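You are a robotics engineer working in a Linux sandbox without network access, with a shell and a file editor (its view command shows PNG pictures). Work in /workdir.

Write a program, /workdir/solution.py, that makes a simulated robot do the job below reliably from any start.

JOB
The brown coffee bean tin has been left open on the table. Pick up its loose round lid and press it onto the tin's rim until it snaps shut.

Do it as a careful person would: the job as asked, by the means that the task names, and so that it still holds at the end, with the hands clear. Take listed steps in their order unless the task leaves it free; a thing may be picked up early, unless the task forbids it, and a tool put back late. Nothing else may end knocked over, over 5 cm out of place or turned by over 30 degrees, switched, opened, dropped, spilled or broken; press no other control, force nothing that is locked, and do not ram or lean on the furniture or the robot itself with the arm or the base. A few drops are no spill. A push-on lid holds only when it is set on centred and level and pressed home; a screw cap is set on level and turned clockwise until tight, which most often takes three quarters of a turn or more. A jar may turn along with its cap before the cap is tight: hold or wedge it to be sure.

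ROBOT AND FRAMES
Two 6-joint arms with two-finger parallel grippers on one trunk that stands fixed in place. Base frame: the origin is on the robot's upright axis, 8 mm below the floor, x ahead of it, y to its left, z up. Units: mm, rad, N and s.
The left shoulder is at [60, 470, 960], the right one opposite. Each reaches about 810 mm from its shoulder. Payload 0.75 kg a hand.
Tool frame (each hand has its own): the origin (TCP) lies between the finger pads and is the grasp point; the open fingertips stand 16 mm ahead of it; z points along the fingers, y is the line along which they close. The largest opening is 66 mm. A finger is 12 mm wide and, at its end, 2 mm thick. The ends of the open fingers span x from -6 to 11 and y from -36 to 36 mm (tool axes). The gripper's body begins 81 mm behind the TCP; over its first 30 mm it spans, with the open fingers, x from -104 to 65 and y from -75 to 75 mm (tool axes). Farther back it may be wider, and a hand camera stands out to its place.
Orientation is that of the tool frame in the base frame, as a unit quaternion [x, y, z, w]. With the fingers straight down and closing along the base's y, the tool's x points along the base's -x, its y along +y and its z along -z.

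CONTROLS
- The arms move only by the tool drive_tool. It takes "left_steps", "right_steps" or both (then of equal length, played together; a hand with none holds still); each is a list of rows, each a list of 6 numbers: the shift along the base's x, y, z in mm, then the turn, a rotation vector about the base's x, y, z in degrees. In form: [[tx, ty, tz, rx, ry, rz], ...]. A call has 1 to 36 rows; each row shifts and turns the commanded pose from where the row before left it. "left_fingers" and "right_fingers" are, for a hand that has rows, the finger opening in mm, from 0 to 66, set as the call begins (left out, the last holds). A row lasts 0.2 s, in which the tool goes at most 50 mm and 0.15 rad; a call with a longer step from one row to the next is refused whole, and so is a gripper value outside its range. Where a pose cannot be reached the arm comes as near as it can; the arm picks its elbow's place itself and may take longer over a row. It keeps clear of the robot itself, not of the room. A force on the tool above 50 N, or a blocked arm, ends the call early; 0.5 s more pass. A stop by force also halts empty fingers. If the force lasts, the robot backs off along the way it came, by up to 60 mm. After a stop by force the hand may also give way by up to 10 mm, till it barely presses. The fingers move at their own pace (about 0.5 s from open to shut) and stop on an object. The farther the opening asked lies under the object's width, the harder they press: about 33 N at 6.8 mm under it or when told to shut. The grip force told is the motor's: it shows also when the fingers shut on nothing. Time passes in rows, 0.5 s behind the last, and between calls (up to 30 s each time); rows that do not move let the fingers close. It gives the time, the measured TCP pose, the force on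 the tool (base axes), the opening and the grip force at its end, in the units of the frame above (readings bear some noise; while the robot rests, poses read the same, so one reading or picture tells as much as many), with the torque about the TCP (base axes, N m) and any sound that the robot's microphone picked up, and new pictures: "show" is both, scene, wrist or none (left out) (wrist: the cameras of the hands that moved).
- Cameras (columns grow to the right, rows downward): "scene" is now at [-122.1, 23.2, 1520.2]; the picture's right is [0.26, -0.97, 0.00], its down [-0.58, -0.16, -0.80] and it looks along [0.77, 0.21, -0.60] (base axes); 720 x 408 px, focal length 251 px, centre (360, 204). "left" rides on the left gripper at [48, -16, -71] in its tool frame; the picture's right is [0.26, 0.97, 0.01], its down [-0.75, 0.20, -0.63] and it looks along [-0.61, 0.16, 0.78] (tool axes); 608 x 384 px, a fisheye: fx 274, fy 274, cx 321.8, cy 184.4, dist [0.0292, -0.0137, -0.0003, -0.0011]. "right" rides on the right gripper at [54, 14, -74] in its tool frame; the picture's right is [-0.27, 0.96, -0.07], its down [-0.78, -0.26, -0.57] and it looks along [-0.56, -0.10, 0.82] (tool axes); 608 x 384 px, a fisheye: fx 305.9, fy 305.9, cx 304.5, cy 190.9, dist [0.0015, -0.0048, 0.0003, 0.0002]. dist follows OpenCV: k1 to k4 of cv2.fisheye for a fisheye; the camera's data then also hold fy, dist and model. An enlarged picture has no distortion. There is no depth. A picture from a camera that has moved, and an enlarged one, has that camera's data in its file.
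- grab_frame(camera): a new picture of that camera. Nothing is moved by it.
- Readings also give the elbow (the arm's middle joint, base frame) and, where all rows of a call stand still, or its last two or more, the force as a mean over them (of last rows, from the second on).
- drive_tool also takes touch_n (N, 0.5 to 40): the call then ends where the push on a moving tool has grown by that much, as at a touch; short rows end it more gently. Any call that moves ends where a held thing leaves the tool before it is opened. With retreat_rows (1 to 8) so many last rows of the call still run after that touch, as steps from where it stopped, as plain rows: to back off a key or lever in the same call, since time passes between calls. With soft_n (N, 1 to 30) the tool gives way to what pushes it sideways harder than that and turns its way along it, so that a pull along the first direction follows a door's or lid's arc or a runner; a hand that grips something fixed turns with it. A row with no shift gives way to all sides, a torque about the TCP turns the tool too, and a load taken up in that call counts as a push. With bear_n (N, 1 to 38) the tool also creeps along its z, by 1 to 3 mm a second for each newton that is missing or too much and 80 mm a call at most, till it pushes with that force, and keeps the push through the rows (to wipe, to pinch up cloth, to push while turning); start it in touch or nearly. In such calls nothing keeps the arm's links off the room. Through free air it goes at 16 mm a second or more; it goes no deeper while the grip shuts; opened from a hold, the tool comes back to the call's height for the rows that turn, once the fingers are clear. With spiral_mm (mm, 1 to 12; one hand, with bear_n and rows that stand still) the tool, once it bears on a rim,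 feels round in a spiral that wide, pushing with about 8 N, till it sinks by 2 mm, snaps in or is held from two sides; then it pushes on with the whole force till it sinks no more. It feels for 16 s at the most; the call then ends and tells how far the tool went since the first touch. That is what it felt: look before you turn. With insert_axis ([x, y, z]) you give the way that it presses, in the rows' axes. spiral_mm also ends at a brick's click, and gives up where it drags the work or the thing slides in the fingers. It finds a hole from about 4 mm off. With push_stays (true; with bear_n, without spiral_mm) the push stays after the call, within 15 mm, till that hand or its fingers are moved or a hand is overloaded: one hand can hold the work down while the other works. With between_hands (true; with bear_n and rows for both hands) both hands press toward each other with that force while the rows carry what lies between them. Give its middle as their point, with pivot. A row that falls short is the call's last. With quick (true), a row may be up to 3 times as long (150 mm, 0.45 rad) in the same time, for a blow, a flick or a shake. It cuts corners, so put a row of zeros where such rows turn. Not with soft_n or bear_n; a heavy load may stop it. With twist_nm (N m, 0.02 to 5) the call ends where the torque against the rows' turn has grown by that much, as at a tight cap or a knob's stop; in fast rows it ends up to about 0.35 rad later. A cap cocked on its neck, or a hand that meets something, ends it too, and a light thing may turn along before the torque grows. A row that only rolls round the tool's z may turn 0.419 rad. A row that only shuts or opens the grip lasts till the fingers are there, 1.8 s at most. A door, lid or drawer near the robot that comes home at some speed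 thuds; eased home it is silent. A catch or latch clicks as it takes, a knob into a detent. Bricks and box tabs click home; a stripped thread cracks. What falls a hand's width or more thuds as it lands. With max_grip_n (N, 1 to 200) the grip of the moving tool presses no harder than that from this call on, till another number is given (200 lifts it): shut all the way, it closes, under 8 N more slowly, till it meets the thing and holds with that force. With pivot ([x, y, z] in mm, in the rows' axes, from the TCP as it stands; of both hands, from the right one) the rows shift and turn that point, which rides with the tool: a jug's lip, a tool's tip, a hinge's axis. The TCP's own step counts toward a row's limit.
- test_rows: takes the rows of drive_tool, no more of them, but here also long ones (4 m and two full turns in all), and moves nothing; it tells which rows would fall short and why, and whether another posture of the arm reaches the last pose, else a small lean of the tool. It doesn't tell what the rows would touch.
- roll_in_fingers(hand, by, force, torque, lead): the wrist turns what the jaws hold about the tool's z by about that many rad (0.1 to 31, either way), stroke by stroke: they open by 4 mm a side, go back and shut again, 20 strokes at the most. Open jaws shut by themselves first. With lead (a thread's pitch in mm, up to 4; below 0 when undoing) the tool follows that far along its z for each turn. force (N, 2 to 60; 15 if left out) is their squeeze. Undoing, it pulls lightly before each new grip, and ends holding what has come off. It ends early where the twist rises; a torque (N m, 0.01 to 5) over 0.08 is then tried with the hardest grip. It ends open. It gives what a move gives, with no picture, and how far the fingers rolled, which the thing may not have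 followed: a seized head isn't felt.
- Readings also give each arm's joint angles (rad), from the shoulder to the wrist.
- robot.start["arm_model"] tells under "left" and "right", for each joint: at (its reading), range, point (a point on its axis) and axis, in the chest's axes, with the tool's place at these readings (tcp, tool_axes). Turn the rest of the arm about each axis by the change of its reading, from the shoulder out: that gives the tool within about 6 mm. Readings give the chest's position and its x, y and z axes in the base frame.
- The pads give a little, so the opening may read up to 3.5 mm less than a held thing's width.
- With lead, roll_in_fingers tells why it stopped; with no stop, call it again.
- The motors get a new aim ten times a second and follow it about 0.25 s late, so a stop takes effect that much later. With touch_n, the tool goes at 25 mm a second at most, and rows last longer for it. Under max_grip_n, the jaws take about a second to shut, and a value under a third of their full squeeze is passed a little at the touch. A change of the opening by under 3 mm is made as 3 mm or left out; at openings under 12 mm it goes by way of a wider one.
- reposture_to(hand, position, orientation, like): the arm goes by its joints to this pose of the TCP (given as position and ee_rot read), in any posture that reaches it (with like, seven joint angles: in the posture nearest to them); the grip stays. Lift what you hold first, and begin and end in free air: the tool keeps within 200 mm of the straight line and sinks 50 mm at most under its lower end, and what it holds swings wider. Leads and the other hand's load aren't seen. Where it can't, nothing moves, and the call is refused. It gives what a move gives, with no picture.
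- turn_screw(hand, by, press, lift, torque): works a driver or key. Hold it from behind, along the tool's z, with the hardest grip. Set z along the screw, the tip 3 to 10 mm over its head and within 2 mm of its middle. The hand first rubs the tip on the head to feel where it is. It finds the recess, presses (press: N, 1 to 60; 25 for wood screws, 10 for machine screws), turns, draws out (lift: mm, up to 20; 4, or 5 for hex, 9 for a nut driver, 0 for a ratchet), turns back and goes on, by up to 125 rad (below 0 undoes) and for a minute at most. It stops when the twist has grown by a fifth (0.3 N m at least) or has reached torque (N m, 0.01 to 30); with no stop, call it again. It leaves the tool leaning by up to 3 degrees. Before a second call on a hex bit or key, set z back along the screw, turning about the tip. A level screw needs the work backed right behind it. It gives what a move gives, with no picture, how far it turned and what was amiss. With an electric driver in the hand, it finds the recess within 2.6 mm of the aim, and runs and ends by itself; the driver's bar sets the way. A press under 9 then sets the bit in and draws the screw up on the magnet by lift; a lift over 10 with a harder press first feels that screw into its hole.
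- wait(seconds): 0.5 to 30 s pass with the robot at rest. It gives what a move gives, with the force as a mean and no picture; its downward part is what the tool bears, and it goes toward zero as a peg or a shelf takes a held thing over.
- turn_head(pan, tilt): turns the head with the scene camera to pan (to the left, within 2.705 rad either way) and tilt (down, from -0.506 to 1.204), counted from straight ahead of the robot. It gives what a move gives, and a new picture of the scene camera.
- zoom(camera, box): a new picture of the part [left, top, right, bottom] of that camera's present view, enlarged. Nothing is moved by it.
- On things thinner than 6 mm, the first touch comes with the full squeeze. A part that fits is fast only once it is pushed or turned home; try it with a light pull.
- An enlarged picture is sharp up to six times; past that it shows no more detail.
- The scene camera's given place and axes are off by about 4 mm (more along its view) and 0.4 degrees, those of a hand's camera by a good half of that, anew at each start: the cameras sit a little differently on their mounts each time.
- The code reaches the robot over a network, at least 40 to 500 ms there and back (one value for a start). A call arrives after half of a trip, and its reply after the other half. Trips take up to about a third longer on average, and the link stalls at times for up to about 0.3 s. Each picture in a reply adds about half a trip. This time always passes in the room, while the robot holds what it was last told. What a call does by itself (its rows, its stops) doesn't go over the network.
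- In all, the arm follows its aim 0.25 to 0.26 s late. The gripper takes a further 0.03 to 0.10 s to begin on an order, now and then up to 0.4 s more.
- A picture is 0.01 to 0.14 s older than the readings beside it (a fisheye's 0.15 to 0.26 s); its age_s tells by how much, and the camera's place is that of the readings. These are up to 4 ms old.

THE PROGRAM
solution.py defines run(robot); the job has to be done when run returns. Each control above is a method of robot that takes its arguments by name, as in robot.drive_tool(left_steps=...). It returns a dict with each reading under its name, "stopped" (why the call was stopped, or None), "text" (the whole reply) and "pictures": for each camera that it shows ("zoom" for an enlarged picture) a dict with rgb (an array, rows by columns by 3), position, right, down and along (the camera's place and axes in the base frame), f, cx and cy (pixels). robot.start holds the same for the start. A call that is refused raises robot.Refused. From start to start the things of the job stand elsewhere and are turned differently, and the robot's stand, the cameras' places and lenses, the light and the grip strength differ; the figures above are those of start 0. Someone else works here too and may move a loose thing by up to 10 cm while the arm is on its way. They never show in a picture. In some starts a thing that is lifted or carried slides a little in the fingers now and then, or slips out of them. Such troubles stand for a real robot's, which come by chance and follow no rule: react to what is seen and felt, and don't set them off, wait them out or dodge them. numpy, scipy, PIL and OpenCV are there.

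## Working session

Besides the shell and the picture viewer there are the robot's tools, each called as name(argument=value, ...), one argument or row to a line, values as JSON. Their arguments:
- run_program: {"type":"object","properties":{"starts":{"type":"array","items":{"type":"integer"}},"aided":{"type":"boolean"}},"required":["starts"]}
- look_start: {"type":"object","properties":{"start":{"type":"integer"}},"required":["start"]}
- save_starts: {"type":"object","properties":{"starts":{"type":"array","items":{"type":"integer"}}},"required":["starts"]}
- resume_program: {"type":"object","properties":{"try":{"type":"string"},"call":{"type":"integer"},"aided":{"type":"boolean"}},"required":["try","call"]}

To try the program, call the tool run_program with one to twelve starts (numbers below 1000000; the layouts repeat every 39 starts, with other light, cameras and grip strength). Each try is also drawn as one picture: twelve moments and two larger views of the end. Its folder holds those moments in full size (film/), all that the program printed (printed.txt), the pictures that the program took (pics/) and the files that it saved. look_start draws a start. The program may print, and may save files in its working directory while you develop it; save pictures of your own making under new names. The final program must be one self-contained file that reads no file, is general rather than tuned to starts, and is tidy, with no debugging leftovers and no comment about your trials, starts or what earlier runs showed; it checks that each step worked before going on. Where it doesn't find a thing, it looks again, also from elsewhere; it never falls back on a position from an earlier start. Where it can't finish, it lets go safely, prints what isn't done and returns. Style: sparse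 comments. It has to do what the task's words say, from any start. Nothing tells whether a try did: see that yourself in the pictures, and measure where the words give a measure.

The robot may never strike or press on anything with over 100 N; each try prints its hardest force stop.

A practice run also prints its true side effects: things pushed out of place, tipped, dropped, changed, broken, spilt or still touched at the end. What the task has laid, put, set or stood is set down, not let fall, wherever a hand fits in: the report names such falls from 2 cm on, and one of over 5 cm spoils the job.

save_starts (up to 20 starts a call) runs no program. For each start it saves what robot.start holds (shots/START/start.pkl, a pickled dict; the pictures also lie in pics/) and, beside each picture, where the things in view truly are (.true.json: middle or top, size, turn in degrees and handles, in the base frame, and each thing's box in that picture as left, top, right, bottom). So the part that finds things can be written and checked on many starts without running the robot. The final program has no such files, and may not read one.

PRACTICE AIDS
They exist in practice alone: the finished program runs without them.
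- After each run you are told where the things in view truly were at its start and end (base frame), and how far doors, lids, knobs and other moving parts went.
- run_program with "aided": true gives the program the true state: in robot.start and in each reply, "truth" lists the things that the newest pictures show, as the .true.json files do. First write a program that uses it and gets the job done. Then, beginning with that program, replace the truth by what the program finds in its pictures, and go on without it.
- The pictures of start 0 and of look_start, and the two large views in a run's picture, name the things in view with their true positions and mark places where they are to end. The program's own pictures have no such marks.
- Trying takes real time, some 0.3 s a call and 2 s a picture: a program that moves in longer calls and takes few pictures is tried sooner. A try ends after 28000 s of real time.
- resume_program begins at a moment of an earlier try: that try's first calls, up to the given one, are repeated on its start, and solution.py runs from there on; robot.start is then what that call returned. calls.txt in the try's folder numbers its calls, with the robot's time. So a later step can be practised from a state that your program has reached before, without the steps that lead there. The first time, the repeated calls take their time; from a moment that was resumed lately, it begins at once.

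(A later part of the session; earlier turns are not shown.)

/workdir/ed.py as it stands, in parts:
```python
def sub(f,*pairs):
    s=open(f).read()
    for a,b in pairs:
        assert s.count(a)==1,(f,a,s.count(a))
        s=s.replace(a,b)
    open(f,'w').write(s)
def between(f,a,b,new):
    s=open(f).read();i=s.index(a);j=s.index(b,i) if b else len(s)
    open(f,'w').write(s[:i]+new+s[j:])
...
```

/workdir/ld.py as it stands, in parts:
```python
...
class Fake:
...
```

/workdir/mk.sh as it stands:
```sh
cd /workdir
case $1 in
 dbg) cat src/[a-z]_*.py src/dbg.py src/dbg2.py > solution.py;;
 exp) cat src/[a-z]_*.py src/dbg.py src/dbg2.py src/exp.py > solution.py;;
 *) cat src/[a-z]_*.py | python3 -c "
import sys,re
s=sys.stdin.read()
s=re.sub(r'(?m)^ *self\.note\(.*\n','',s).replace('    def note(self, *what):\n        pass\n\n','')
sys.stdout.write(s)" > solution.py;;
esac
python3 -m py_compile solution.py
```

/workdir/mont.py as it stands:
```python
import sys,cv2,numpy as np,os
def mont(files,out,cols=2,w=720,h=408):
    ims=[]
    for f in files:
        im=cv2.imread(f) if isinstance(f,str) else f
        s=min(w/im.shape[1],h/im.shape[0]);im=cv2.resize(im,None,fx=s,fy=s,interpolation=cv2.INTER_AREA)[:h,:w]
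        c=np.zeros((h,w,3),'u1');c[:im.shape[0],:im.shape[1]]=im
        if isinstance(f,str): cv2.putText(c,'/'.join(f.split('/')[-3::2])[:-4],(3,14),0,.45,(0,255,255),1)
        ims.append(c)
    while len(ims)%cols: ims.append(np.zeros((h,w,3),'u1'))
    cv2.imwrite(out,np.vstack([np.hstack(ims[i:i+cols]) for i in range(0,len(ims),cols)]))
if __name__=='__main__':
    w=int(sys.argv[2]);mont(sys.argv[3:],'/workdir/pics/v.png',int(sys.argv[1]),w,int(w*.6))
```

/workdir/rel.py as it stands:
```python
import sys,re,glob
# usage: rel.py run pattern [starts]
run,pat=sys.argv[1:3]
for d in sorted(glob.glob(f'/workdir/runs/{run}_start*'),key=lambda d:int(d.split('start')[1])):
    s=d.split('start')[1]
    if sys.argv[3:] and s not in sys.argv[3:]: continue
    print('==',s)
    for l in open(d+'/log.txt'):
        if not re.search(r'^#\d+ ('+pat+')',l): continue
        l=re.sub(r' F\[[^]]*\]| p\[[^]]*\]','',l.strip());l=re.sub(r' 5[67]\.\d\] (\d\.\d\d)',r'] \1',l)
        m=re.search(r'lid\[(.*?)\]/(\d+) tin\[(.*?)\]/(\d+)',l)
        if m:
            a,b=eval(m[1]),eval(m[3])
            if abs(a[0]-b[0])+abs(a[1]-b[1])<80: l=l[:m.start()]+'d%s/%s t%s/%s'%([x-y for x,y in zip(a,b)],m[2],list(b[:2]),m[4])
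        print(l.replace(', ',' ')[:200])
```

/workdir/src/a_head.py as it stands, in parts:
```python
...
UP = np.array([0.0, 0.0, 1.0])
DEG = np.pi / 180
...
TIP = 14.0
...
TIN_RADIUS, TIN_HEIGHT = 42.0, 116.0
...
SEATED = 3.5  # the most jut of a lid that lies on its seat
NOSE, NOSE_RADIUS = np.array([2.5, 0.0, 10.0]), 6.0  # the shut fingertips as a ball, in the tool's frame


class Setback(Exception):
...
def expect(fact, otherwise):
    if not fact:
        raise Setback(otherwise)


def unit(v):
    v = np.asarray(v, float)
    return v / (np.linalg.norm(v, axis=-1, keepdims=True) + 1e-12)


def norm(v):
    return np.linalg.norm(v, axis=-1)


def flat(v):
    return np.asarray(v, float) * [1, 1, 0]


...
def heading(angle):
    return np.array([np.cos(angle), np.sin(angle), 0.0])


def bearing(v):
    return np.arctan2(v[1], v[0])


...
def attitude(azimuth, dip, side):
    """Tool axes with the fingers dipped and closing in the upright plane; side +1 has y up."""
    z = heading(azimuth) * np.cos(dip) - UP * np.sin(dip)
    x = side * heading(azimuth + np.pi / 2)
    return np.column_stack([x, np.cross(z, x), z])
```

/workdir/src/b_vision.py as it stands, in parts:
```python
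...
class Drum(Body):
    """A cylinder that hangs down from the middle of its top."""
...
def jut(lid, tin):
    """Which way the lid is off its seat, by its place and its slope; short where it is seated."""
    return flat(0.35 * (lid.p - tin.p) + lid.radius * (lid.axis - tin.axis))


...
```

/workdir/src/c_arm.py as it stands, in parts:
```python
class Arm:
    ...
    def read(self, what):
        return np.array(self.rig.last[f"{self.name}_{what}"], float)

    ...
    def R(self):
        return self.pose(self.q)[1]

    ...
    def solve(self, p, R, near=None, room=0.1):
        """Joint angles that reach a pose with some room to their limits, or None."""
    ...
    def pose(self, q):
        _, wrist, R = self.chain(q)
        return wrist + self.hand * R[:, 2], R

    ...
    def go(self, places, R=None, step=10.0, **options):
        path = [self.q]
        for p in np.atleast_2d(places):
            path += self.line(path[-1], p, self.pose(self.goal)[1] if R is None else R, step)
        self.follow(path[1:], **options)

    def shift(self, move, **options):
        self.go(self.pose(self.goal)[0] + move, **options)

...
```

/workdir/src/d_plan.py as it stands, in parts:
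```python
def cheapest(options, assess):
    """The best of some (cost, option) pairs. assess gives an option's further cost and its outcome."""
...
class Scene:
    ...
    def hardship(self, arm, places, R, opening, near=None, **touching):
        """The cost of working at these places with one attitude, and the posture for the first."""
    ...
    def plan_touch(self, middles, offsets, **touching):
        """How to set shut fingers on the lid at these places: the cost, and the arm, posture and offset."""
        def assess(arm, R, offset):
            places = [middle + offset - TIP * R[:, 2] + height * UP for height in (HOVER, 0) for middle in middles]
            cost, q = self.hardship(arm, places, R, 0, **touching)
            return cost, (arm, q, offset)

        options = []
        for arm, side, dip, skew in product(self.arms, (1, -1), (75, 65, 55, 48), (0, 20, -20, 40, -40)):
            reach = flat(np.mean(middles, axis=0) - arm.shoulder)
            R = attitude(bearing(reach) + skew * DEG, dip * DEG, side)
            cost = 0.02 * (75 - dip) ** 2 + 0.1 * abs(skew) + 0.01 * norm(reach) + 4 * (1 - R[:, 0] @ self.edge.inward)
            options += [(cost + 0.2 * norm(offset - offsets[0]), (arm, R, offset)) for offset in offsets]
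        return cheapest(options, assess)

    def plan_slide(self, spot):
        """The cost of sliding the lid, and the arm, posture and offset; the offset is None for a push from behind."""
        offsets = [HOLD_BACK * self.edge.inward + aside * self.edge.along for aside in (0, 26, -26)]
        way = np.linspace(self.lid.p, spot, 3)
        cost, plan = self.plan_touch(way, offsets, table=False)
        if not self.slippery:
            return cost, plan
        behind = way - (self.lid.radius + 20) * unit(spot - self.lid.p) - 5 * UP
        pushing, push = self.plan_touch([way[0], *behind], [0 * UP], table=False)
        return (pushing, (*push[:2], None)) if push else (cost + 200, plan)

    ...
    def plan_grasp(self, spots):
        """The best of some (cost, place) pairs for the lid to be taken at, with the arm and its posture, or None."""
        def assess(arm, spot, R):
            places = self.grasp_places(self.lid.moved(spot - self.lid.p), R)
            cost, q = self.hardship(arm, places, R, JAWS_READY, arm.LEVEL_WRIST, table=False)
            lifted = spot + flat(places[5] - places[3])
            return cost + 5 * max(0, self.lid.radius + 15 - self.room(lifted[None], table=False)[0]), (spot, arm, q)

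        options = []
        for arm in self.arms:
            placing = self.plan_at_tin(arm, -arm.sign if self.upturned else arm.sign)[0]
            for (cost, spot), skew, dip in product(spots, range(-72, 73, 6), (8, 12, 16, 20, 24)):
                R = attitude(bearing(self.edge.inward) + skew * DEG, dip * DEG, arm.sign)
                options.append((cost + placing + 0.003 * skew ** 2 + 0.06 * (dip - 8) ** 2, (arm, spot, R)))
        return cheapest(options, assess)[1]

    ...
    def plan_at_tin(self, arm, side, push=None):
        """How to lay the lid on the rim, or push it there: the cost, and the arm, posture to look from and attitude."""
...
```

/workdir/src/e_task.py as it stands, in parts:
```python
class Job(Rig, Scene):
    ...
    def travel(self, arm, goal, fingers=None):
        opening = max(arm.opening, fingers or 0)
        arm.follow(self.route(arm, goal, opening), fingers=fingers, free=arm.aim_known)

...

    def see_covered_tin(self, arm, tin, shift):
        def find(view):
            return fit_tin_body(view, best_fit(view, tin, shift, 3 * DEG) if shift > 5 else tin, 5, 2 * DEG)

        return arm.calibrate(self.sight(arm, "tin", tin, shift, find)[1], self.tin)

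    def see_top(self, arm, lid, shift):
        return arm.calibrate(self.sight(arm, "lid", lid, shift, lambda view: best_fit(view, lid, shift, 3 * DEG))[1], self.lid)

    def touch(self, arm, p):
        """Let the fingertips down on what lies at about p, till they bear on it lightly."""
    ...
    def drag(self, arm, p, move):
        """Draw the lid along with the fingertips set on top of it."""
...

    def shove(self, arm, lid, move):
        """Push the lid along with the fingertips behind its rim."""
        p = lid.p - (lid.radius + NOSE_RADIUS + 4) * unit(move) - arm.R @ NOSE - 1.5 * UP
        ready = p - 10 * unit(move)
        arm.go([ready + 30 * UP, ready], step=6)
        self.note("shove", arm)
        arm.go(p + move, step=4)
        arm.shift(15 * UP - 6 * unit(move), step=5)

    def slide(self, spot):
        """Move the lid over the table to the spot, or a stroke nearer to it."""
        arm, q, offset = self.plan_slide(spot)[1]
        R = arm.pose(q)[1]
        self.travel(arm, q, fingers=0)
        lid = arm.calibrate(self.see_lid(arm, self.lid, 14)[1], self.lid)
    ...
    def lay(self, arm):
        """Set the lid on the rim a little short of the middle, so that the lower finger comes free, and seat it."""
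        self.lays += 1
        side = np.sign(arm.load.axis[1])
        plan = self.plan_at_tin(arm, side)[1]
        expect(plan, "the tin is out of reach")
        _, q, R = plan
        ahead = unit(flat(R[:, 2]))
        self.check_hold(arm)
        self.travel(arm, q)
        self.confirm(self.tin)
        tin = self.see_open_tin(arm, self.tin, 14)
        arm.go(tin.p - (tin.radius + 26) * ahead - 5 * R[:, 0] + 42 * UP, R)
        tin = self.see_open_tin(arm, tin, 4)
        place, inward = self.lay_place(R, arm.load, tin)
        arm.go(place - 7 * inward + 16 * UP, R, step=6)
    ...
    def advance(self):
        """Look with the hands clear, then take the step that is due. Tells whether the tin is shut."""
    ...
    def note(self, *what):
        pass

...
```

View /workdir/pics/v.png

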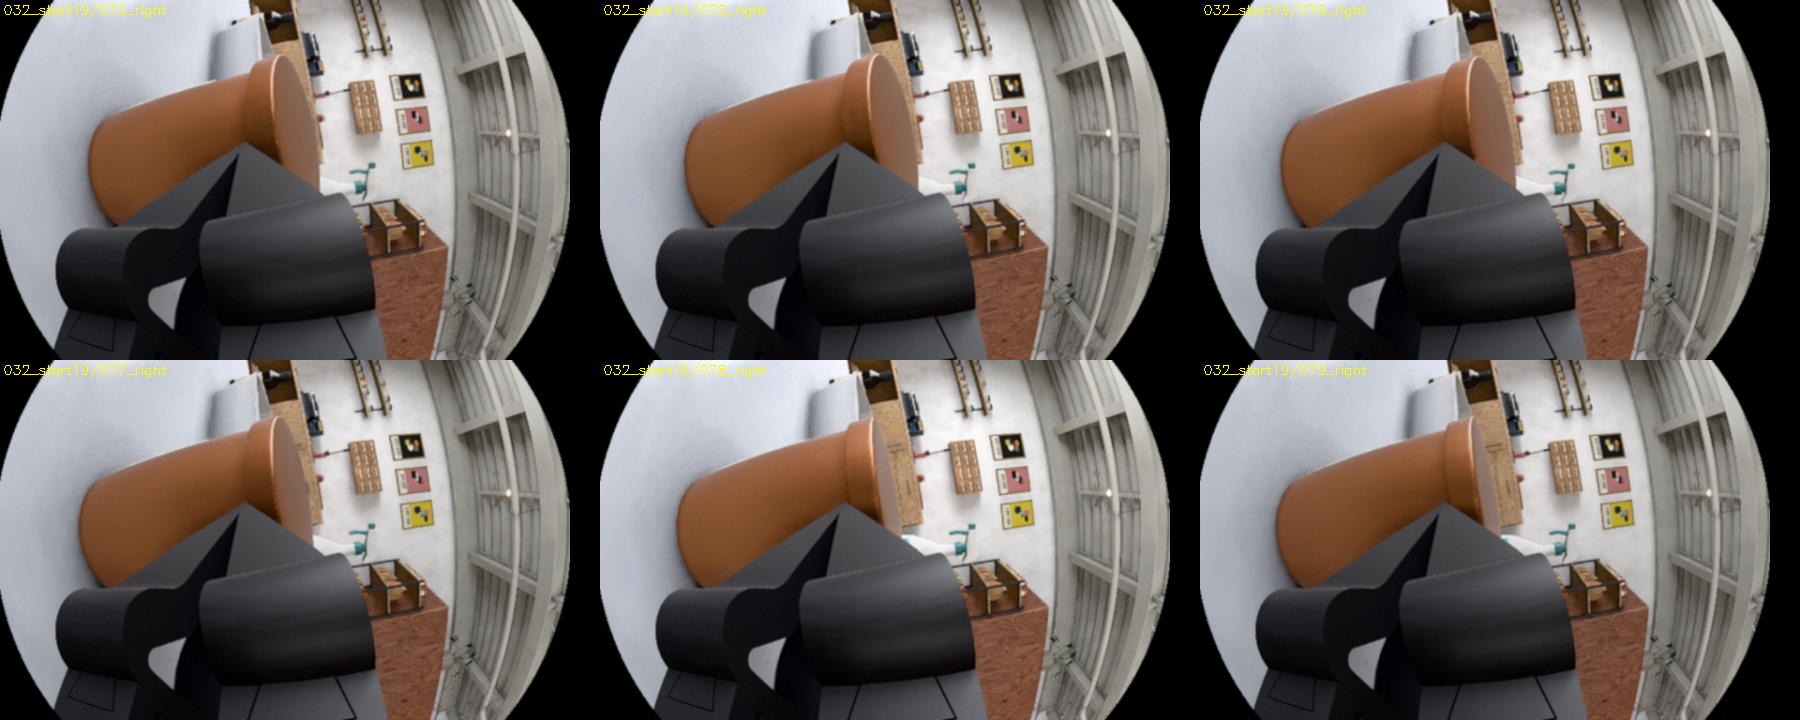

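```bash
cd /workdir && cat lib.py ld.py lay.py | head -90
```

```text
from ld import *
from lay import truth
from mont import mont
import glob,time
for f in sorted(glob.glob('/workdir/src/[a-z]_*.py')): exec(compile(open(f).read(),f,'exec'))
def draw(v,bodies,im=None):
    im=np.ascontiguousarray(v.rgb[...,::-1].astype('u1')) if im is None else im
    im[cv2.morphologyEx(v.blind.astype('u1'),cv2.MORPH_GRADIENT,np.ones((2,2)))>0]=(255,0,255)
    for b,c in zip(bodies,[(0,255,0),(255,255,0),(0,0,255),(255,0,0)]*3):
        if b is not None:
            for u in b.trace(v)[1]: cv2.circle(im,tuple(int(x) for x in np.clip(u*16,-1e5,1e5)),14,c,-1,cv2.LINE_AA,4)
    return im
def undump(f):
    d,tr,more=pickle.load(open(f,'rb'))
    v=View.__new__(View);v.__dict__.update(d);v.rgb=cv2.imdecode(d['rgb'],1).astype('f4')
    v.blind=np.unpackbits(d['blind'])[:v.size.prod()].reshape(v.size[::-1])>0
    return v,tr,more
import json,cv2,numpy as np,sys
sys.path.insert(0,'/workdir/src')
np.set_printoptions(precision=2,suppress=True,linewidth=200)
def data(f):
    d=json.load(open(f[:-4]+'.json'));d['rgb']=np.ascontiguousarray(cv2.imread(f)[...,::-1]);return d
import pickle
class Fake:
    def __init__(s,n=0): s.start=pickle.load(open(f'/workdir/shots/{n}/start.pkl','rb'))
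import pickle,json,numpy as np
def truth(s):
    out={}
    for c in('scene','left','right'):
        t=json.load(open(f'shots/{s}/pics/000_{c}.true.json'))
        for x in t['things']:
            n=x['name']
            if n=='lid':
                if x['size'][0]<80: n='jarlid'
                elif x['centre'][2]>790: n='brazil bean tin'
            out[n]=x
    return out
if __name__=='__main__':
  for s in range(39):
    o=truth(s)
    T=np.array(o['kenya bean tin']['centre']);L=np.array(o['lid']['centre'])
    B=np.array(o['brazil bean tin']['centre']) if 'brazil bean tin' in o else None
    d=T-L
    print(s,'tin',T,'lid',L,o['lid']['size'],o['lid']['tilt'],'d %.0f ang %.0f'%(np.hypot(*d[:2]),np.degrees(np.arctan2(d[1],d[0]))), 'brazil',None if B is None else (B[:2],round(np.hypot(*(B-L)[:2]))), 'reachL(tin) %.0f R(lid) %.0f L(lid) %.0f R(tin) %.0f'%(np.hypot(T[0]-60,T[1]-470),np.hypot(L[0]-60,L[1]+470),np.hypot(L[0]-60,L[1]-470),np.hypot(T[0]-60,T[1]+470)))
```

```bash
cd /workdir && python3 lay.py | cut -c1-200; cat > t9.py <<'E'
from lib import *
j=Job(Fake(19));a=j.arms[1]
print(a.upper,a.fore,a.hand,a.shoulder,a.range)
for dip in (75,65,55,48,40,35,30,20,10,0,-9):
    best=0
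    for d in range(300,900,2):
        p=np.r_[a.shoulder[:2],830]+d*heading(.5);R=attitude(.5,dip*DEG,1)
        if a.solve(p-TIP*R[:,2],R) is not None: best=d
    b2=0
    for d in range(300,900,2):
        p=np.r_[a.shoulder[:2],830+85]+d*heading(.5);R=attitude(.5,dip*DEG,1)
        if a.solve(p-TIP*R[:,2],R) is not None: b2=d
    print(dip,best,b2)
E
python3 t9.py
```

```text
0 tin [ 528. -124.  786.] lid [517.  74. 734.] [91.0, 91.0, 12.0] 0 d 198 ang -87 brazil (array([656., 231.]), 210) reachL(tin) 756 R(lid) 710 L(lid) 605 R(tin) 582
1 tin [ 552. -267.  773.] lid [438. -21. 721.] [91.0, 91.0, 12.0] 0 d 271 ang -65 brazil (array([659., 193.]), 308) reachL(tin) 886 R(lid) 587 L(lid) 620 R(tin) 532
2 tin [ 504. -212.  787.] lid [491. -17. 735.] [91.0, 91.0, 12.0] 0 d 195 ang -86 brazil (array([729., 161.]), 297) reachL(tin) 814 R(lid) 625 L(lid) 650 R(tin) 514
3 tin [ 474. -205.  778.] lid [502. -32. 726.] [91.0, 91.0, 12.0] 0 d 175 ang -99 brazil (array([669., 194.]), 281) reachL(tin) 792 R(lid) 622 L(lid) 669 R(tin) 492
4 tin [ 442. -218.  777.] lid [433. -19. 725.] [91.0, 91.0, 12.0] 0 d 199 ang -87 brazil (array([628., 216.]), 305) reachL(tin) 787 R(lid) 585 L(lid) 615 R(tin) 458
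5 tin [ 558. -135.  776.] lid [430.  80. 724.] [91.0, 91.0, 12.0] 0 d 250 ang -59 brazil (array([657., 311.]), 324) reachL(tin) 784 R(lid) 663 L(lid) 538 R(tin) 600
6 tin [ 567. -196.  780.] lid [444.  11. 728.] [91.0, 91.0, 12.0] 0 d 241 ang -59 brazil (array([628., 220.]), 278) reachL(tin) 837 R(lid) 615 L(lid) 598 R(tin) 576
7 tin [ 475. -265.  773.] lid [507.  35. 721.] [91.0, 91.0, 12.0] 0 d 302 ang -96 brazil (array([671.,  92.]), 174) reachL(tin) 844 R(lid) 674 L(lid) 624 R(tin) 463
8 tin [ 622. -239.  781.] lid [526.  61. 729.] [91.0, 91.0, 12.0] 0 d 315 ang -72 brazil None reachL(tin) 905 R(lid) 706 L(lid) 620 R(tin) 608
9 tin [ 650. -208.  785.] lid [512.  31. 733.] [91.0, 91.0, 12.0] 0 d 276 ang -60 brazil (array([690., 127.]), 202) reachL(tin) 899 R(lid) 675 L(lid) 630 R(tin) 646
10 tin [ 556. -215.  776.] lid [517.  34. 724.] [91.0, 91.0, 12.0] 0 d 252 ang -81 brazil (array([661., 206.]), 224) reachL(tin) 846 R(lid) 680 L(lid) 632 R(tin) 558
11 tin [ 542. -214.  781.] lid [482.  98. 729.] [91.0, 91.0, 12.0] 0 d 318 ang -79 brazil (array([632., 231.]), 200) reachL(tin) 837 R(lid) 708 L(lid) 563 R(tin) 546
12 tin [474.  45. 770.] lid [596. 135. 718.] [91.0, 91.0, 12.0] 0 d 152 ang -144 brazil None reachL(tin) 593 R(lid) 808 L(lid) 632 R(tin) 661
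13 tin [ 594. -124.  778.] lid [477. -61. 726.] [91.0, 91.0, 12.0] 0 d 133 ang -28 brazil (array([419., 139.]), 208) reachL(tin) 799 R(lid) 584 L(lid) 675 R(tin) 636
14 tin [ 606. -144.  774.] lid [536.  44. 722.] [91.0, 91.0, 12.0] 0 d 201 ang -70 brazil (array([616., 256.]), 227) reachL(tin) 822 R(lid) 701 L(lid) 639 R(tin) 636
15 tin [455.  48. 780.] lid [557.  87. 728.] [91.0, 91.0, 12.0] 0 d 109 ang -159 brazil None reachL(tin) 578 R(lid) 746 L(lid) 627 R(tin) 651
16 tin [582. -98. 784.] lid [462.  16. 732.] [91.0, 91.0, 12.0] 0 d 166 ang -44 brazil (array([461., 212.]), 196) reachL(tin) 771 R(lid) 631 L(lid) 606 R(tin) 641
17 tin [ 573. -174.  788.] lid [529.  69. 736.] [91.0, 91.0, 12.0] 0 d 247 ang -80 brazil None reachL(tin) 823 R(lid) 714 L(lid) 617 R(tin) 592
18 tin [ 630. -111.  773.] lid [484.  75. 721.] [91.0, 91.0, 12.0] 0 d 236 ang -52 brazil (array([633., 218.]), 207) reachL(tin) 814 R(lid) 691 L(lid) 579 R(tin) 674
19 tin [ 599. -203.  769.] lid [497.  35. 717.] [91.0, 91.0, 12.0] 0 d 259 ang -67 brazil (array([684., 242.]), 279) reachL(tin) 862 R(lid) 668 L(lid) 617 R(tin) 602
20 tin [ 640. -204.  780.] lid [533. -63. 728.] [91.0, 91.0, 12.0] 0 d 177 ang -53 brazil (array([439., 152.]), 235) reachL(tin) 889 R(lid) 624 L(lid) 713 R(tin) 638
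21 tin [ 692. -197.  781.] lid [544.  40. 729.] [91.0, 91.0, 12.0] 0 d 279 ang -58 brazil (array([694., 145.]), 183) reachL(tin) 919 R(lid) 703 L(lid) 647 R(tin) 688
22 tin [554. -95. 781.] lid [420.  70. 729.] [91.0, 91.0, 12.0] 0 d 213 ang -51 brazil (array([467., 222.]), 159) reachL(tin) 751 R(lid) 649 L(lid) 538 R(tin) 620
23 tin [ 568. -130.  774.] lid [485. -25. 722.] [91.0, 91.0, 12.0] 0 d 134 ang -52 brazil (array([642., 271.]), 335) reachL(tin) 786 R(lid) 615 L(lid) 652 R(tin) 611
24 tin [ 591. -144.  774.] lid [535.  47. 722.] [91.0, 91.0, 12.0] 0 d 199 ang -74 brazil (array([682., 172.]), 193) reachL(tin) 812 R(lid) 702 L(lid) 636 R(tin) 623
25 tin [544. -80. 777.] lid [539.  49. 725.] [91.0, 91.0, 12.0] 0 d 129 ang -88 brazil None reachL(tin) 733 R(lid) 706 L(lid) 638 R(tin) 622
26 tin [ 606. -142.  777.] lid [545.  31. 725.] [91.0, 91.0, 12.0] 0 d 183 ang -71 brazil (array([665., 149.]), 168) reachL(tin) 820 R(lid) 697 L(lid) 654 R(tin) 637
27 tin [ 589. -182.  787.] lid [499. 144. 735.] [91.0, 91.0, 12.0] 0 d 338 ang -75 brazil (array([644., 254.]), 182) reachL(tin) 840 R(lid) 755 L(lid) 547 R(tin) 602
28 tin [ 556. -102.  771.] lid [479. 134. 719.] [91.0, 91.0, 12.0] 0 d 248 ang -72 brazil (array([606., 318.]), 224) reachL(tin) 757 R(lid) 735 L(lid) 537 R(tin) 618
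29 tin [455.   7. 774.] lid [515. 115. 722.] [91.0, 91.0, 12.0] 0 d 124 ang -119 brazil (array([724., 166.]), 215) reachL(tin) 609 R(lid) 741 L(lid) 577 R(tin) 619
30 tin [ 570. -160.  783.] lid [516.  40. 731.] [91.0, 91.0, 12.0] 0 d 207 ang -75 brazil (array([678., 136.]), 188) reachL(tin) 811 R(lid) 684 L(lid) 627 R(tin) 597
31 tin [ 662. -254.  771.] lid [526.  -5. 719.] [91.0, 91.0, 12.0] 0 d 284 ang -61 brazil (array([668., 139.]), 202) reachL(tin) 942 R(lid) 658 L(lid) 665 R(tin) 640
32 tin [ 585. -226.  776.] lid [486.  48. 724.] [91.0, 91.0, 12.0] 0 d 291 ang -70 brazil None reachL(tin) 872 R(lid) 671 L(lid) 600 R(tin) 579
33 tin [561. -96. 780.] lid [494.  18. 728.] [91.0, 91.0, 12.0] 0 d 132 ang -60 brazil None reachL(tin) 756 R(lid) 653 L(lid) 627 R(tin) 625
34 tin [ 565. -109.  770.] lid [567.  39. 718.] [91.0, 91.0, 12.0] 0 d 148 ang -91 brazil (array([633., 263.]), 234) reachL(tin) 768 R(lid) 718 L(lid) 665 R(tin) 621
35 tin [ 508. -103.  785.] lid [385.  27. 733.] [91.0, 91.0, 12.0] 0 d 179 ang -47 brazil (array([410., 216.]), 191) reachL(tin) 727 R(lid) 594 L(lid) 549 R(tin) 579
36 tin [426.  38. 786.] lid [631. 214. 734.] [91.0, 91.0, 12.0] 0 d 270 ang -139 brazil None reachL(tin) 566 R(lid) 891 L(lid) 626 R(tin) 626
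37 tin [508. -73. 775.] lid [425.  14. 723.] [91.0, 91.0, 12.0] 0 d 120 ang -46 brazil (array([416., 222.]), 208) reachL(tin) 704 R(lid) 606 L(lid) 584 R(tin) 599
38 tin [ 570. -149.  777.] lid [489.  36. 725.] [91.0, 91.0, 12.0] 0 d 202 ang -66 brazil None reachL(tin) 802 R(lid) 663 L(lid) 610 R(tin) 603
305.7971386393273 300.03569787610274 199.71447118323698 [  60.  -469.8  960.1] [[-3.05  3.05]
 [-1.82  1.22]
 [ 0.03  3.11]
 [-3.05  3.05]
 [-1.83  2.2 ]
 [-3.05  3.05]]
75 636 618
65 672 656
55 706 692
48 728 716
40 748 742
35 758 754
30 764 766
20 764 784
10 754 794
0 726 782
-9 686 762
```

```bash
cd /workdir && ls src_hook src_p2; grep -n "def " src_hook/e_task.py src_hook/d_plan.py; sed -n '/def lay/,/def press/p' src_hook/e_task.py | head -120
```

```text
src_hook:
a_head.py
b_vision.py
base.py
c_arm.py
d_plan.py
dbg.py
dbg2.py
e_task.py
exp.py

src_p2:
a_head.py
b_vision.py
base.py
c_arm.py
d_plan.py
dbg.py
dbg2.py
e_task.py
exp.py
src_hook/e_task.py:4:    def __init__(self, robot):
src_hook/e_task.py:11:    def travel(self, arm, goal, fingers=None):
src_hook/e_task.py:15:    def rest(self, arm):
src_hook/e_task.py:24:    def look_closely(self, drum, shift, hide=None):
src_hook/e_task.py:28:    def confirm(self, drum, hide=None):
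src_hook/e_task.py:33:    def survey(self):
src_hook/e_task.py:52:    def spot_tin(self, wide):
src_hook/e_task.py:68:    def spot_lid_on_tin(self, view):
src_hook/e_task.py:74:    def spot_surroundings(self, view):
src_hook/e_task.py:80:    def look_behind_tin(self):
src_hook/e_task.py:98:    def see_lid(self, arm, lid, shift):
src_hook/e_task.py:105:    def touch(self, arm, p):
src_hook/e_task.py:115:    def slide(self, spot):
src_hook/e_task.py:146:    def pick(self, arm, q):
src_hook/e_task.py:172:    def put_back(self, arm):
src_hook/e_task.py:181:    def check_hold(self, arm):
src_hook/e_task.py:190:    def hook_place(self, R, load, tin):
src_hook/e_task.py:197:    def lay(self, arm):
src_hook/e_task.py:233:    def nudge(self, arm, tin, out):
src_hook/e_task.py:253:    def straighten(self):
src_hook/e_task.py:268:    def press(self):
src_hook/e_task.py:297:    def advance(self):
src_hook/e_task.py:321:    def note(self, *what):
src_hook/e_task.py:324:    def run(self):
src_hook/e_task.py:342:def run(robot):
src_hook/d_plan.py:3:def cheapest(options, assess):
src_hook/d_plan.py:18:    def __init__(self, arms):
src_hook/d_plan.py:23:    def room(self, points, tin=True, table=True):
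src_hook/d_plan.py:33:    def clearance(self, arm, q, opening, **touching):
src_hook/d_plan.py:41:    def hardship(self, arm, places, R, opening, near=None, **touching):
src_hook/d_plan.py:55:    def plan_touch(self, middles, offsets, **touching):
src_hook/d_plan.py:57:        def assess(arm, R, offset):
src_hook/d_plan.py:70:    def plan_slide(self, spot):
src_hook/d_plan.py:74:    def grasp_places(self, lid, R):
src_hook/d_plan.py:85:    def plan_grasp(self, spots):
src_hook/d_plan.py:87:        def assess(arm, spot, R):
src_hook/d_plan.py:100:    def slide_spots(self, depth):
src_hook/d_plan.py:112:    def next_spot(self):
src_hook/d_plan.py:121:    def plan_at_tin(self, arm, side, push=None):
src_hook/d_plan.py:123:        def assess(R):
src_hook/d_plan.py:136:    def route(self, arm, goal, opening):
src_hook/d_plan.py:138:        def escapes(q):
src_hook/d_plan.py:144:        def assess(*stops):
    def lay(self, arm):
        """Hook the lid's far side over the rim, which centres it, and draw the lower finger out from under it."""
        plan = self.plan_at_tin(arm, np.sign(arm.load.axis[1]))[1]
        expect(plan, "the tin is out of reach")
        R = arm.pose(plan[1])[1]
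        self.check_hold(arm)
        self.travel(arm, plan[1])
        self.confirm(self.tin)
        tin = self.tin
        for shift, height in ((14, 24), (3, 9), (2, -5.5)):
            self.check_hold(arm)
            view = self.hand_view(arm)
            lid = arm.load.held_at(arm.p, arm.R)
            seen = fit(view, tin, shift, 3 * DEG, hidden=lid.cover(view, 5))
            found = fit_glossy(view, lid, 3, 3 * DEG, seen.cover(view, 2))
            load = (found if found.support > 0.5 else lid).moved(-arm.p, rotvec(arm.R.T), arm.p)
            self.note("tin", arm, seen.p - tin.p, seen.axis / DEG, seen.support, load.p, load.axis / DEG, found.support)
            expect(seen.support > 0.45 and norm(seen.p - tin.p) < 10 + 2 * shift, "the tin is not where it was")
            tin = arm.calibrate(seen, self.tin)
            hook, far = self.hook_place(R, load, tin)
            arm.go(hook + 8 * far + height * UP, R, step=6 if height > 0 else 3)
        self.note("over", arm)
        arm.go(hook - 5 * far + height * UP, step=2, free=False)
        self.hand_view(arm)
        self.note("hooked", arm)
        arm.grip(LID_HEIGHT + 10)
        self.hand_view(arm)
        self.note("open", arm)
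        arm.go(arm.p - [10 * far + 4 * UP, 22 * far + 4 * UP], step=2, free=False)
        self.hand_view(arm)
        self.note("back", arm)
        arm.grip(0, 2)
        arm.shift(33 * UP)
        expect(arm.opening < 3, "the lid stayed in the fingers")
        arm.load, self.nudges = None, 0

    def nudge(self, arm, tin, out):
        """Push the side of the lid that juts out toward the tin, till the lid drops over the rim."""
        view = self.hand_view(arm)
        tin = fit_tin_body(view, tin, 3, DEG)
        lid = find_lid_on_tin(view, tin, np.outer([0, 5, 14, 24], out))
        self.note("askew", arm, tin.p - self.tin.p, tin.support, lid.p - tin.p, lid.axis / DEG, lid.support, jut(lid, tin))
        expect(tin.support > 0.35, "the tin is not where it was")
        self.nudges += 1
        if lid.support > 0.6:
            if norm(jut(lid, tin)) < 3.5 or unit(jut(lid, tin)) @ out < 0.3:
                return
            out = unit(jut(lid, tin))
        # The fingertips follow the skirt, which rises as the lid nears its seat.
        way = [tin.p + (lid.radius + NOSE_RADIUS + gap) * out - low * UP - arm.R @ NOSE
               for gap, low in ((34, 17), (15, 8.5), (-2.5, 4.5))]
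        arm.go([np.r_[way[0][:2], arm.p[2]], way[0]], step=8)
        arm.go(way[1:], step=2.5)
        self.note("pushed", arm)
        arm.go([way[-1] + 15 * out, way[-1] + 35 * out + 40 * UP], step=7)

    def straighten(self):
        out = unit(jut(self.lid, self.tin))
        cost, plan = min((self.plan_at_tin(arm, arm.sign, -out) for arm in self.arms), key=lambda found: found[0])
        self.nudges += plan is None
        expect(plan, "the lid's low side is out of reach")
        arm, q = plan
        self.travel(arm, q, fingers=0)
        tin = fit_tin_body(self.hand_view(arm), self.tin, 14, 3 * DEG)
        self.note("straighten", arm, cost, tin.p - self.tin.p, tin.support)
        expect(tin.support > 0.35 and norm(tin.p - self.tin.p) < 38, "the tin is not where it was")
        tin = arm.calibrate(tin, self.tin)
        R = arm.pose(q)[1]
        arm.go(tin.p - (tin.radius + 50) * unit(flat(R[:, 2])) + 35 * UP, R)
        self.nudge(arm, tin, out)

    def press(self):
```

```bash
cd /workdir && cp -r src src_v3 && cat ed.py && cat > e5.py <<'E'
from ed import *
sub(A,("NOSE, NOSE_RADIUS = np.array([2.5, 0.0, 10.0]), 6.0  # the shut fingertips as a ball, in the tool's frame\n",
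"""NOSE, NOSE_RADIUS = np.array([2.5, 0.0, 10.0]), 6.0  # the shut fingertips as a ball, in the tool's frame
WEDGE = np.linspace(list(product((-3, 8), (-2, 2), [16])), list(product((-10, 13), (-13, 13), [-8]))).reshape(-1, 3)
"""))
between(T,"    def shove(self","    def slide(self",'''    def shove(self, arm, lid, move):
        """Push the lid along with the fingertips let down behind its rim."""
        way = unit(move)
        tips = WEDGE @ arm.R.T
        level = tips[:, 2].min() + 7.5
        tips = tips[tips[:, 2] < level]
        front = np.average(tips, axis=0, weights=np.exp(tips @ way / 2))
        p = lid.p + lid.radius * (lid.axis @ way * UP - way) - np.r_[front[:2], level]
        arm.go([p - 14 * way + 35 * UP, p - 14 * way], step=6)
        self.note("shove", arm)
        arm.go(p + move, step=3, free=False)
        arm.shift(15 * UP - 8 * way, step=5)

''')
between(T,"    def see_covered_tin","    def see_top","")
between(T,"    def straighten(self","    def advance(self",'''    def hover(self, arm, q, offset):
        """Bring the shut fingers over the lid on the tin. Gives the lid as seen there, and the place to touch it."""
        R = arm.pose(q)[1]
        on_top = offset - TIP * R[:, 2] - 2 * R[:, 0]
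        self.travel(arm, q, fingers=0)
        lid = self.see_top(arm, self.lid, 14)
        arm.go(lid.p + on_top + 35 * UP, R)
        lid = self.see_top(arm, lid, 4)
        return lid, lid.p + on_top

    def straighten(self):
        """Bring a lid that lies askew onto its seat, from above."""
        self.nudges += 1
        out = unit(jut(self.lid, self.tin))
        move = -(norm(flat(self.lid.p - self.tin.p)) + 2 * self.nudges) * out
        behind = self.lid.p + (self.lid.radius + 28) * out - 10 * UP
        plan = self.plan_touch([self.lid.p, behind], [0 * UP], tin=False)[1]
        self.note("straighten", None, move, plan and np.arcsin(-plan[0].pose(plan[1])[1][2, 2]) / DEG)
        if plan:
            self.shove(plan[0], self.hover(*plan)[0], move)
        else:
            plan = self.plan_press()
            self.drag(plan[0], self.hover(*plan)[1], move)

    def press(self):
        """Press on the lid's middle, harder and harder till it snaps."""
        arm, q, offset = self.plan_press()
        p = self.hover(arm, q, offset)[1]
        self.touch(arm, p)
        self.nudges = 0
        for force in (6, 9, 12, 15, 18, 22, 26, 30, 33, 36, 39, 42):
            snapped = self.snapped
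            arm.go(np.r_[p[:2], arm.p[2]], push=-force * UP)
            self.note("force", arm, force, self.snapped)
            if snapped or self.snapped and force > 22 or norm(arm.read("force")) > 43:
                break
        self.note("pressed", arm, force, arm.p - p)
        for share in (0.6, 0.2):
            arm.go(np.r_[p[:2], arm.p[2]], push=-share * force * UP)
        arm.go(arm.p + 15 * UP, step=3, free=False)

''')
between(D,"    def plan_at_tin","    def route",'''    def plan_lay(self, arm, side):
        """How to lay the lid on the rim: the cost, and the posture to look from and the attitude to lay it with."""
        def assess(R):
            ahead = unit(flat(R[:, 2]))
            beside = self.tin.p - (self.tin.radius + 16) * ahead
            working = self.hardship(arm, [beside, beside - 35 * ahead], R, 40, arm.LEVEL_WRIST, tin=False)[0]
            dipped = attitude(bearing(ahead), 6 * DEG, side)
            looking, q = self.hardship(arm, [beside + 80 * UP - 10 * ahead], dipped, 12, arm.LEVEL_WRIST)
            return working + looking, (q, R)

        straight = bearing(self.tin.p - arm.shoulder)
        return cheapest([(0.002 * skew ** 2 + 10 * (dip + 9), [attitude(straight + skew * DEG, dip * DEG, side)])
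                         for skew, dip in product(range(-80, 81, 10), (-9, -6, -3, 0))], assess)

    def plan_press(self):
        """The arm, posture and offset to press with; a far lid is pressed short of its middle."""
        near = unit(flat(min((arm.shoulder - self.lid.p for arm in self.arms), key=norm)))
        offsets = [flat(self.tin.p - self.lid.p) / 2 + short * near for short in (0, 12, 24)]
        plan = (self.plan_touch([self.lid.p], offsets[:1], tin=False)[1]
                or self.plan_touch([self.lid.p], offsets, dips=(48, 40, 33), tin=False)[1])
        expect(plan, "the tin is out of reach")
        return plan

''')
sub(D,("self.plan_at_tin(arm, -arm","self.plan_lay(arm, -arm"),
("def plan_touch(self, middles, offsets, **touching)","def plan_touch(self, middles, offsets, dips=(75, 65, 55, 48), **touching)"),
("(1, -1), (75, 65, 55, 48), (0,","(1, -1), dips, (0,"),
("(self.lid.radius + 20) * unit(spot","(self.lid.radius + 24) * unit(spot"))
sub(T,("self.plan_at_tin(arm, side)","self.plan_lay(arm, side)"),("        _, q, R = plan\n","        q, R = plan\n"))
E
python3 e5.py && cat > src/exp.py <<'E'
class Resumed:
    def __init__(s,robot):
        s.r=robot;s.start=dict(robot.start);print(list(s.start))
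        s.start['pictures']={c:robot.grab_frame(camera=c)['pictures'][c] for c in('left','right')}
        if 'arm_model' not in s.start: s.start['arm_model']=pickle.load(open('/workdir/shots/19/start.pkl','rb'))['arm_model']
    def __getattr__(s,n): return getattr(s.r,n)
def run(robot):
    Job(Resumed(robot)).run()
E
sh mk.sh exp
```

```text
def sub(f,*pairs):
    s=open(f).read()
    for a,b in pairs:
        assert s.count(a)==1,(f,a,s.count(a))
        s=s.replace(a,b)
    open(f,'w').write(s)
def between(f,a,b,new):
    s=open(f).read();i=s.index(a);j=s.index(b,i) if b else len(s)
    open(f,'w').write(s[:i]+new+s[j:])
A,B,C,D,T=['/workdir/src/'+x+'.py' for x in('a_head','b_vision','c_arm','d_plan','e_task')]
```

resume_program(
  try="031_start19",
  call=55,
  aided=true,
)

```text
start 19: the program ran to its end; ended at 628 s after 275 calls; force stops 0; side effects: none; picture: runs/033_start19/film.png
truly, at the start (base frame, mm): kenya bean tin middle [599.0, -203.0, 769.0], turned 125.0 degrees; lid middle [497.0, 35.0, 717.0], turned -79.0 degrees; lid middle [684.0, 242.0, 825.0], turned -126.0 degrees; brazil bean tin middle [684.0, 242.0, 769.0], turned -126.0 degrees
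truly, at the end (base frame, mm): kenya bean tin middle [602.0, -201.0, 769.0], turned 125.0 degrees
['stopped', 'text', 'time_s', 'left_position', 'left_ee_rot', 'left_force', 'left_ft_torque', 'left_grip_width', 'left_grip_force', 'left_joint angles', 'left_elbow', 'right_position', 'right_ee_rot', 'right_force', 'right_ft_torque', 'right_grip_width', 'right_grip_force', 'right_joint angles', 'right_elbow', "right joints allow a turn about the tool's z of", 'chest position', 'chest axes', 'head pan, tilt', 'truth', 'pictures', 'arm_model']
Not done: the tin is not shut; the lid is not where it was.
```

```bash
cd /workdir && python3 rel.py 033 '.' 19 | head -30; ls runs/033_start19/fit*.jpg | head -12
```

```text
== 19
#5 on tin [-3.9 3.7 6.1] [7.7 4.6] 0.66 1.00 0.05 || tin[602 -201 769]/0
#5 survey 0.00 [572.7 -194.6 862.9] 0.52 [568.8 -190.9 869.0] 164.40 [648.7 228.3 865.9] || tin[602 -201 769]/0
#5 straighten [-5.1 -5.3 -0.0] 48.00 || tin[602 -201 769]/0
#7 sight r err[-0.3 0.4 1.3] w0.0 | lid 14 [44.2 -14.2 -32.7] [5.6 3.3] 0.84 1.00 || d[3 0 61]/6 t[602 -201]/0
#9 sight r err[-0.7 -0.3 -0.1] w0.0 | lid 14 [43.4 -16.1 -33.4] [5.7 3.0] 0.86 1.00 || d[3 0 61]/6 t[602 -201]/0
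#11 sight r err[-0.1 0.2 -1.3] w0.0 | lid 14 [41.8 -17.5 -31.2] [6.2 2.1] 0.81 0.72 || d[3 0 61]/6 t[602 -201]/0
#11 SETBACK the lid is not where it was || d[3 0 61]/6 t[602 -201]/0
#14 on tin [-11.6 -0.5 7.1] [-0.3 -2.0] 0.65 1.00 0.05 || d[3 0 61]/6 t[602 -201]/0
#14 survey 0.00 [572.7 -194.6 862.9] 0.54 [561.1 -195.1 870.0] 156.57 [648.7 228.3 865.9] || d[3 0 61]/6 t[602 -201]/0
#14 straighten [14.4 6.1 -0.0] 75.00 || d[3 0 61]/6 t[602 -201]/0
#16 sight r err[1.6 1.6 0.5] w0.0 | lid 14 [44.7 -8.0 -40.8] [4.8 2.3] 0.90 0.76 || d[3 0 61]/6 t[602 -201]/0
#18 sight r err[-1.1 -0.4 -1.4] w0.0 | lid 14 [43.4 -10.5 -40.4] [5.9 2.6] 0.86 0.79 || d[3 0 61]/6 t[602 -201]/0
#20 sight r err[0.1 -0.7 1.7] w0.0 | lid 14 [43.8 -11.2 -43.0] [2.9 0.7] 0.92 0.66 || d[3 0 61]/6 t[602 -201]/0
#20 SETBACK the lid is not where it was || d[3 0 61]/6 t[602 -201]/0
#23 on tin [-3.9 3.7 6.1] [7.7 4.6] 0.66 1.00 0.04 || d[3 0 61]/6 t[602 -201]/0
#23 survey 0.00 [572.7 -194.6 862.9] 0.55 [568.8 -190.9 869.0] 164.42 [645.7 228.2 865.9] || d[3 0 61]/6 t[602 -201]/0
#23 straighten [-7.9 -8.2 -0.0] 55.00 || d[3 0 61]/6 t[602 -201]/0
#25 sight r err[-0.1 0.7 0.4] w0.0 | lid 14 [37.8 -17.9 -37.0] [6.5 3.1] 0.84 0.80 || d[3 0 61]/6 t[602 -201]/0
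#27 sight r err[-1.2 0.2 -2.7] w0.0 | lid 14 [37.5 -19.8 -38.1] [5.8 2.9] 0.88 0.91 || d[3 0 61]/6 t[602 -201]/0
#29 sight r err[1.4 -0.8 0.8] w0.0 | lid 14 [37.7 -20.3 -39.4] [5.8 2.8] 0.90 1.00 || d[3 0 61]/6 t[602 -201]/0
#29 SETBACK the lid is not where it was || d[3 0 61]/6 t[602 -201]/0
#32 on tin [-3.9 3.7 6.1] [7.7 4.6] 0.66 1.00 0.05 || d[3 0 61]/6 t[602 -201]/0
#32 survey 0.00 [572.7 -194.6 862.9] 0.52 [568.8 -190.9 869.0] 164.42 [648.7 228.3 865.9] || d[3 0 61]/6 t[602 -201]/0
#34 sight r err[-0.2 -0.6 0.6] w0.0 | lid 14 [37.3 -10.8 -39.0] [7.0 7.5] 0.95 0.81 || d[3 0 61]/6 t[602 -201]/0
#36 sight r err[0.3 0.0 -0.6] w0.0 | lid 14 [36.7 -12.7 -40.1] [6.9 7.4] 0.94 0.81 || d[3 0 61]/6 t[602 -201]/0
#38 sight r err[0.6 -0.3 0.1] w0.0 | lid 14 [36.4 -15.3 -37.5] [7.3 3.9] 0.92 0.66 || d[3 0 61]/6 t[602 -201]/0
#38 SETBACK the lid is not where it was || d[3 0 61]/6 t[602 -201]/0
#41 on tin [-6.5 4.3 6.9] [6.0 5.1] 0.66 1.00 0.06 || d[3 0 61]/6 t[602 -201]/0
#41 survey 0.00 [572.7 -194.6 862.9] 0.54 [566.2 -190.3 869.8] 161.86 [645.7 228.2 865.9] || d[3 0 61]/6 t[602 -201]/0
runs/033_start19/fit000.jpg
runs/033_start19/fit004.jpg
runs/033_start19/fit005.jpg
runs/033_start19/fit007.jpg
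runs/033_start19/fit009.jpg
runs/033_start19/fit011.jpg
runs/033_start19/fit013.jpg
runs/033_start19/fit014.jpg
runs/033_start19/fit016.jpg
runs/033_start19/fit018.jpg
runs/033_start19/fit020.jpg
runs/033_start19/fit022.jpgTraceback (most recent call last):
  File "/workdir/rel.py", line 15, in <module>
    print(l.replace(', ',' ')[:200])
    ~~~~~^^^^^^^^^^^^^^^^^^^^^^^^^^^
BrokenPipeError: [Errno 32] Broken pipe
```

```bash
cd /workdir && cat > src/exp.py <<'E'
class Resumed:
    def __init__(s,robot):
        s.r=robot;s.start=dict(robot.start)
        s.start['pictures']={c:robot.grab_frame(camera=c)['pictures'][c] for c in('left','right')}
    def __getattr__(s,n): return getattr(s.r,n)
def run(robot):
    j=Job(Resumed(robot))
    j.tin=Drum([598.7,-206.5,829.0],TIN_RADIUS,TIN_HEIGHT)
    for i in range(5):
        try:
            if j.advance(): print('done');return
        except Setback as s: j.note('SETBACK',None,s)
E
sh mk.sh exp
```

```text
(no output)
```

resume_program(
  try="031_start19",
  call=55,
  aided=true,
)

```text
start 19: the program ran to its end; ended at 204 s after 51 calls; force stops 0; side effects: none; picture: runs/034_start19/film.png
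truly, at the start (base frame, mm): kenya bean tin middle [599.0, -203.0, 769.0], turned 125.0 degrees; lid middle [497.0, 35.0, 717.0], turned -79.0 degrees; lid middle [684.0, 242.0, 825.0], turned -126.0 degrees; brazil bean tin middle [684.0, 242.0, 769.0], turned -126.0 degrees
truly, at the end (base frame, mm): kenya bean tin middle [594.0, -202.0, 769.0], turned 125.0 degrees
done
```

```bash
cd /workdir && ls runs | tail -2; python3 rel.py 034 '.' 19; grep force runs/034_start19/log.txt | cut -c1-150
```

```text
033_start19
034_start19
== 19
#5 on tin [3.5 0.1 7.3] [6.0 1.0] 1.00 1.00 0.04 || tin[602 -201 769]/0
#5 survey 0.00 [602.2 -204.6 829.0] 0.74 [605.8 -204.4 836.3] 177.33 [687.0 238.8 832.0] || tin[602 -201 769]/0
#5 straighten [-5.5 -0.8 -0.0] None || tin[602 -201 769]/0
#7 sight r err[-0.4 0.9 0.3] w0.0 | lid 14 [-0.5 1.6 -4.1] [6.8 3.2] 0.85 0.93 || d[3 0 61]/6 t[602 -201]/0
#9 sight r err[0.1 -0.6 0.4] w0.0 | lid 4 [0.8 0.9 0.1] [7.1 1.7] 0.80 0.68 || d[3 0 61]/6 t[602 -201]/0
#13 touch r err[0.9 -0.6 0.8] w0.0 | [0.9 -0.6 3.2] || d[3 1 60]/7 t[604 -202]/0
#19 on tin [3.9 -0.4 7.1] [6.0 -0.2] 1.00 1.00 0.10 || d[3 0 60]/6 t[598 -203]/0
#19 survey 0.00 [598.1 -206.4 829.0] 0.76 [602.0 -206.8 836.1] 173.47 [690.0 238.9 832.0] || d[3 0 60]/6 t[598 -203]/0
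#19 straighten [-7.9 0.4 -0.0] 55.00 || d[3 0 60]/6 t[598 -203]/0
#21 sight r err[1.3 0.2 1.7] w0.0 | lid 14 [-2.3 7.0 -4.5] [6.5 1.0] 0.81 0.96 || d[3 0 60]/6 t[598 -203]/0
#23 sight r err[0.1 -0.7 0.6] w0.0 | lid 4 [-0.1 1.6 -0.3] [7.1 0.6] 0.74 0.59 || d[3 0 60]/6 t[598 -203]/0
#24 shove r err[0.1 -1.9 1.1] w0.0 |  || d[3 0 60]/6 t[598 -203]/0
#29 on tin [-0.1 -0.4 3.5] [-0.4 -0.1] 1.00 1.00 0.05 || d[0 0 57]/0 t[594 -203]/0
#29 survey 0.00 [594.3 -206.6 829.0] 0.79 [594.1 -207.0 832.5] 165.61 [687.0 238.8 832.0] || d[0 0 57]/0 t[594 -203]/0
#31 sight r err[-1.4 -0.3 -1.5] w0.0 | lid 14 [0.3 2.9 -4.0] [1.4 4.7] 0.99 0.86 || d[0 0 57]/0 t[594 -203]/0
#33 sight r err[-2.0 -1.6 -4.6] w0.0 | lid 4 [1.1 -1.5 2.9] [5.1 0.5] 0.87 0.68 || d[0 0 57]/0 t[594 -203]/0
#37 force r err[-0.5 -0.3 -1.3] w0.0 | 6 False || d[0 0 57]/0 t[594 -203]/0
#38 force r err[1.4 0.5 -0.1] w0.0 | 9 False || d[-1 0 57]/0 t[596 -202]/0
#39 force r err[-0.8 -0.6 0.1] w0.0 | 12 False || d[-1 0 57]/0 t[594 -203]/0
#40 force r err[0.8 -0.4 0.0] w0.0 | 15 False || d[0 0 57]/0 t[595 -203]/0
#41 force r err[-1.3 -1.4 -0.0] w0.0 | 18 False || d[0 0 57]/0 t[593 -204]/0
#42 ['heard: snap']
#42 force r err[-0.5 -0.5 -0.6] w0.0 | 22 True || d[0 0 56]/0 t[593 -203]/0
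#43 force r err[1.1 0.8 -0.3] w0.0 | 26 True || d[0 0 56]/0 t[595 -202]/0
#43 pressed r err[1.1 0.8 -0.3] w0.0 | 26 [1.1 0.8 -1.1] || d[0 0 56]/0 t[595 -202]/0
#49 on tin [-0.2 -0.3 2.7] [-0.2 -0.2] 1.00 1.00 0.05 || d[0 0 56]/0 t[594 -202]/0
#49 survey 0.00 [594.1 -205.9 829.0] 0.76 [594.0 -206.1 831.7] 165.49 [687.0 238.8 832.0] || d[0 0 56]/0 t[594 -202]/0
#37 force r p[597.2 -204.0 847.6] err[-0.5 -0.3 -1.3] F[9 6 0] w0.0 | 6 False || lid[594, -203, 826]/0 tin[594, -203, 769]/0
#38 force r p[599.1 -203.2 847.4] err[1.4 0.5 -0.1] F[-16  -7  12] w0.0 | 9 False || lid[595, -202, 826]/0 tin[596, -202, 769]/0
#39 force r p[596.9 -204.3 847.5] err[-0.8 -0.6 0.1] F[9 4 8] w0.0 | 12 False || lid[593, -203, 826]/0 tin[594, -203, 769]/0
#40 force r p[598.5 -204.1 847.5] err[0.8 -0.4 0.0] F[-19 -10  19] w0.0 | 15 False || lid[595, -203, 826]/0 tin[595, -203, 769]/0
#41 force r p[596.4 -205.1 847.5] err[-1.3 -1.4 -0.0] F[18  8 16] w0.0 | 18 False || lid[593, -204, 826]/0 tin[593, -204, 769]/0
#42 force r p[597.2 -204.2 846.8] err[-0.5 -0.5 -0.6] F[-10  -6  27] w0.0 | 22 True || lid[593, -203, 825]/0 tin[593, -203, 769]/0
#43 force r p[598.8 -202.9 846.5] err[1.1 0.8 -0.3] F[-8 -4 32] w0.0 | 26 True || lid[595, -202, 825]/0 tin[595, -202, 769]/0
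```

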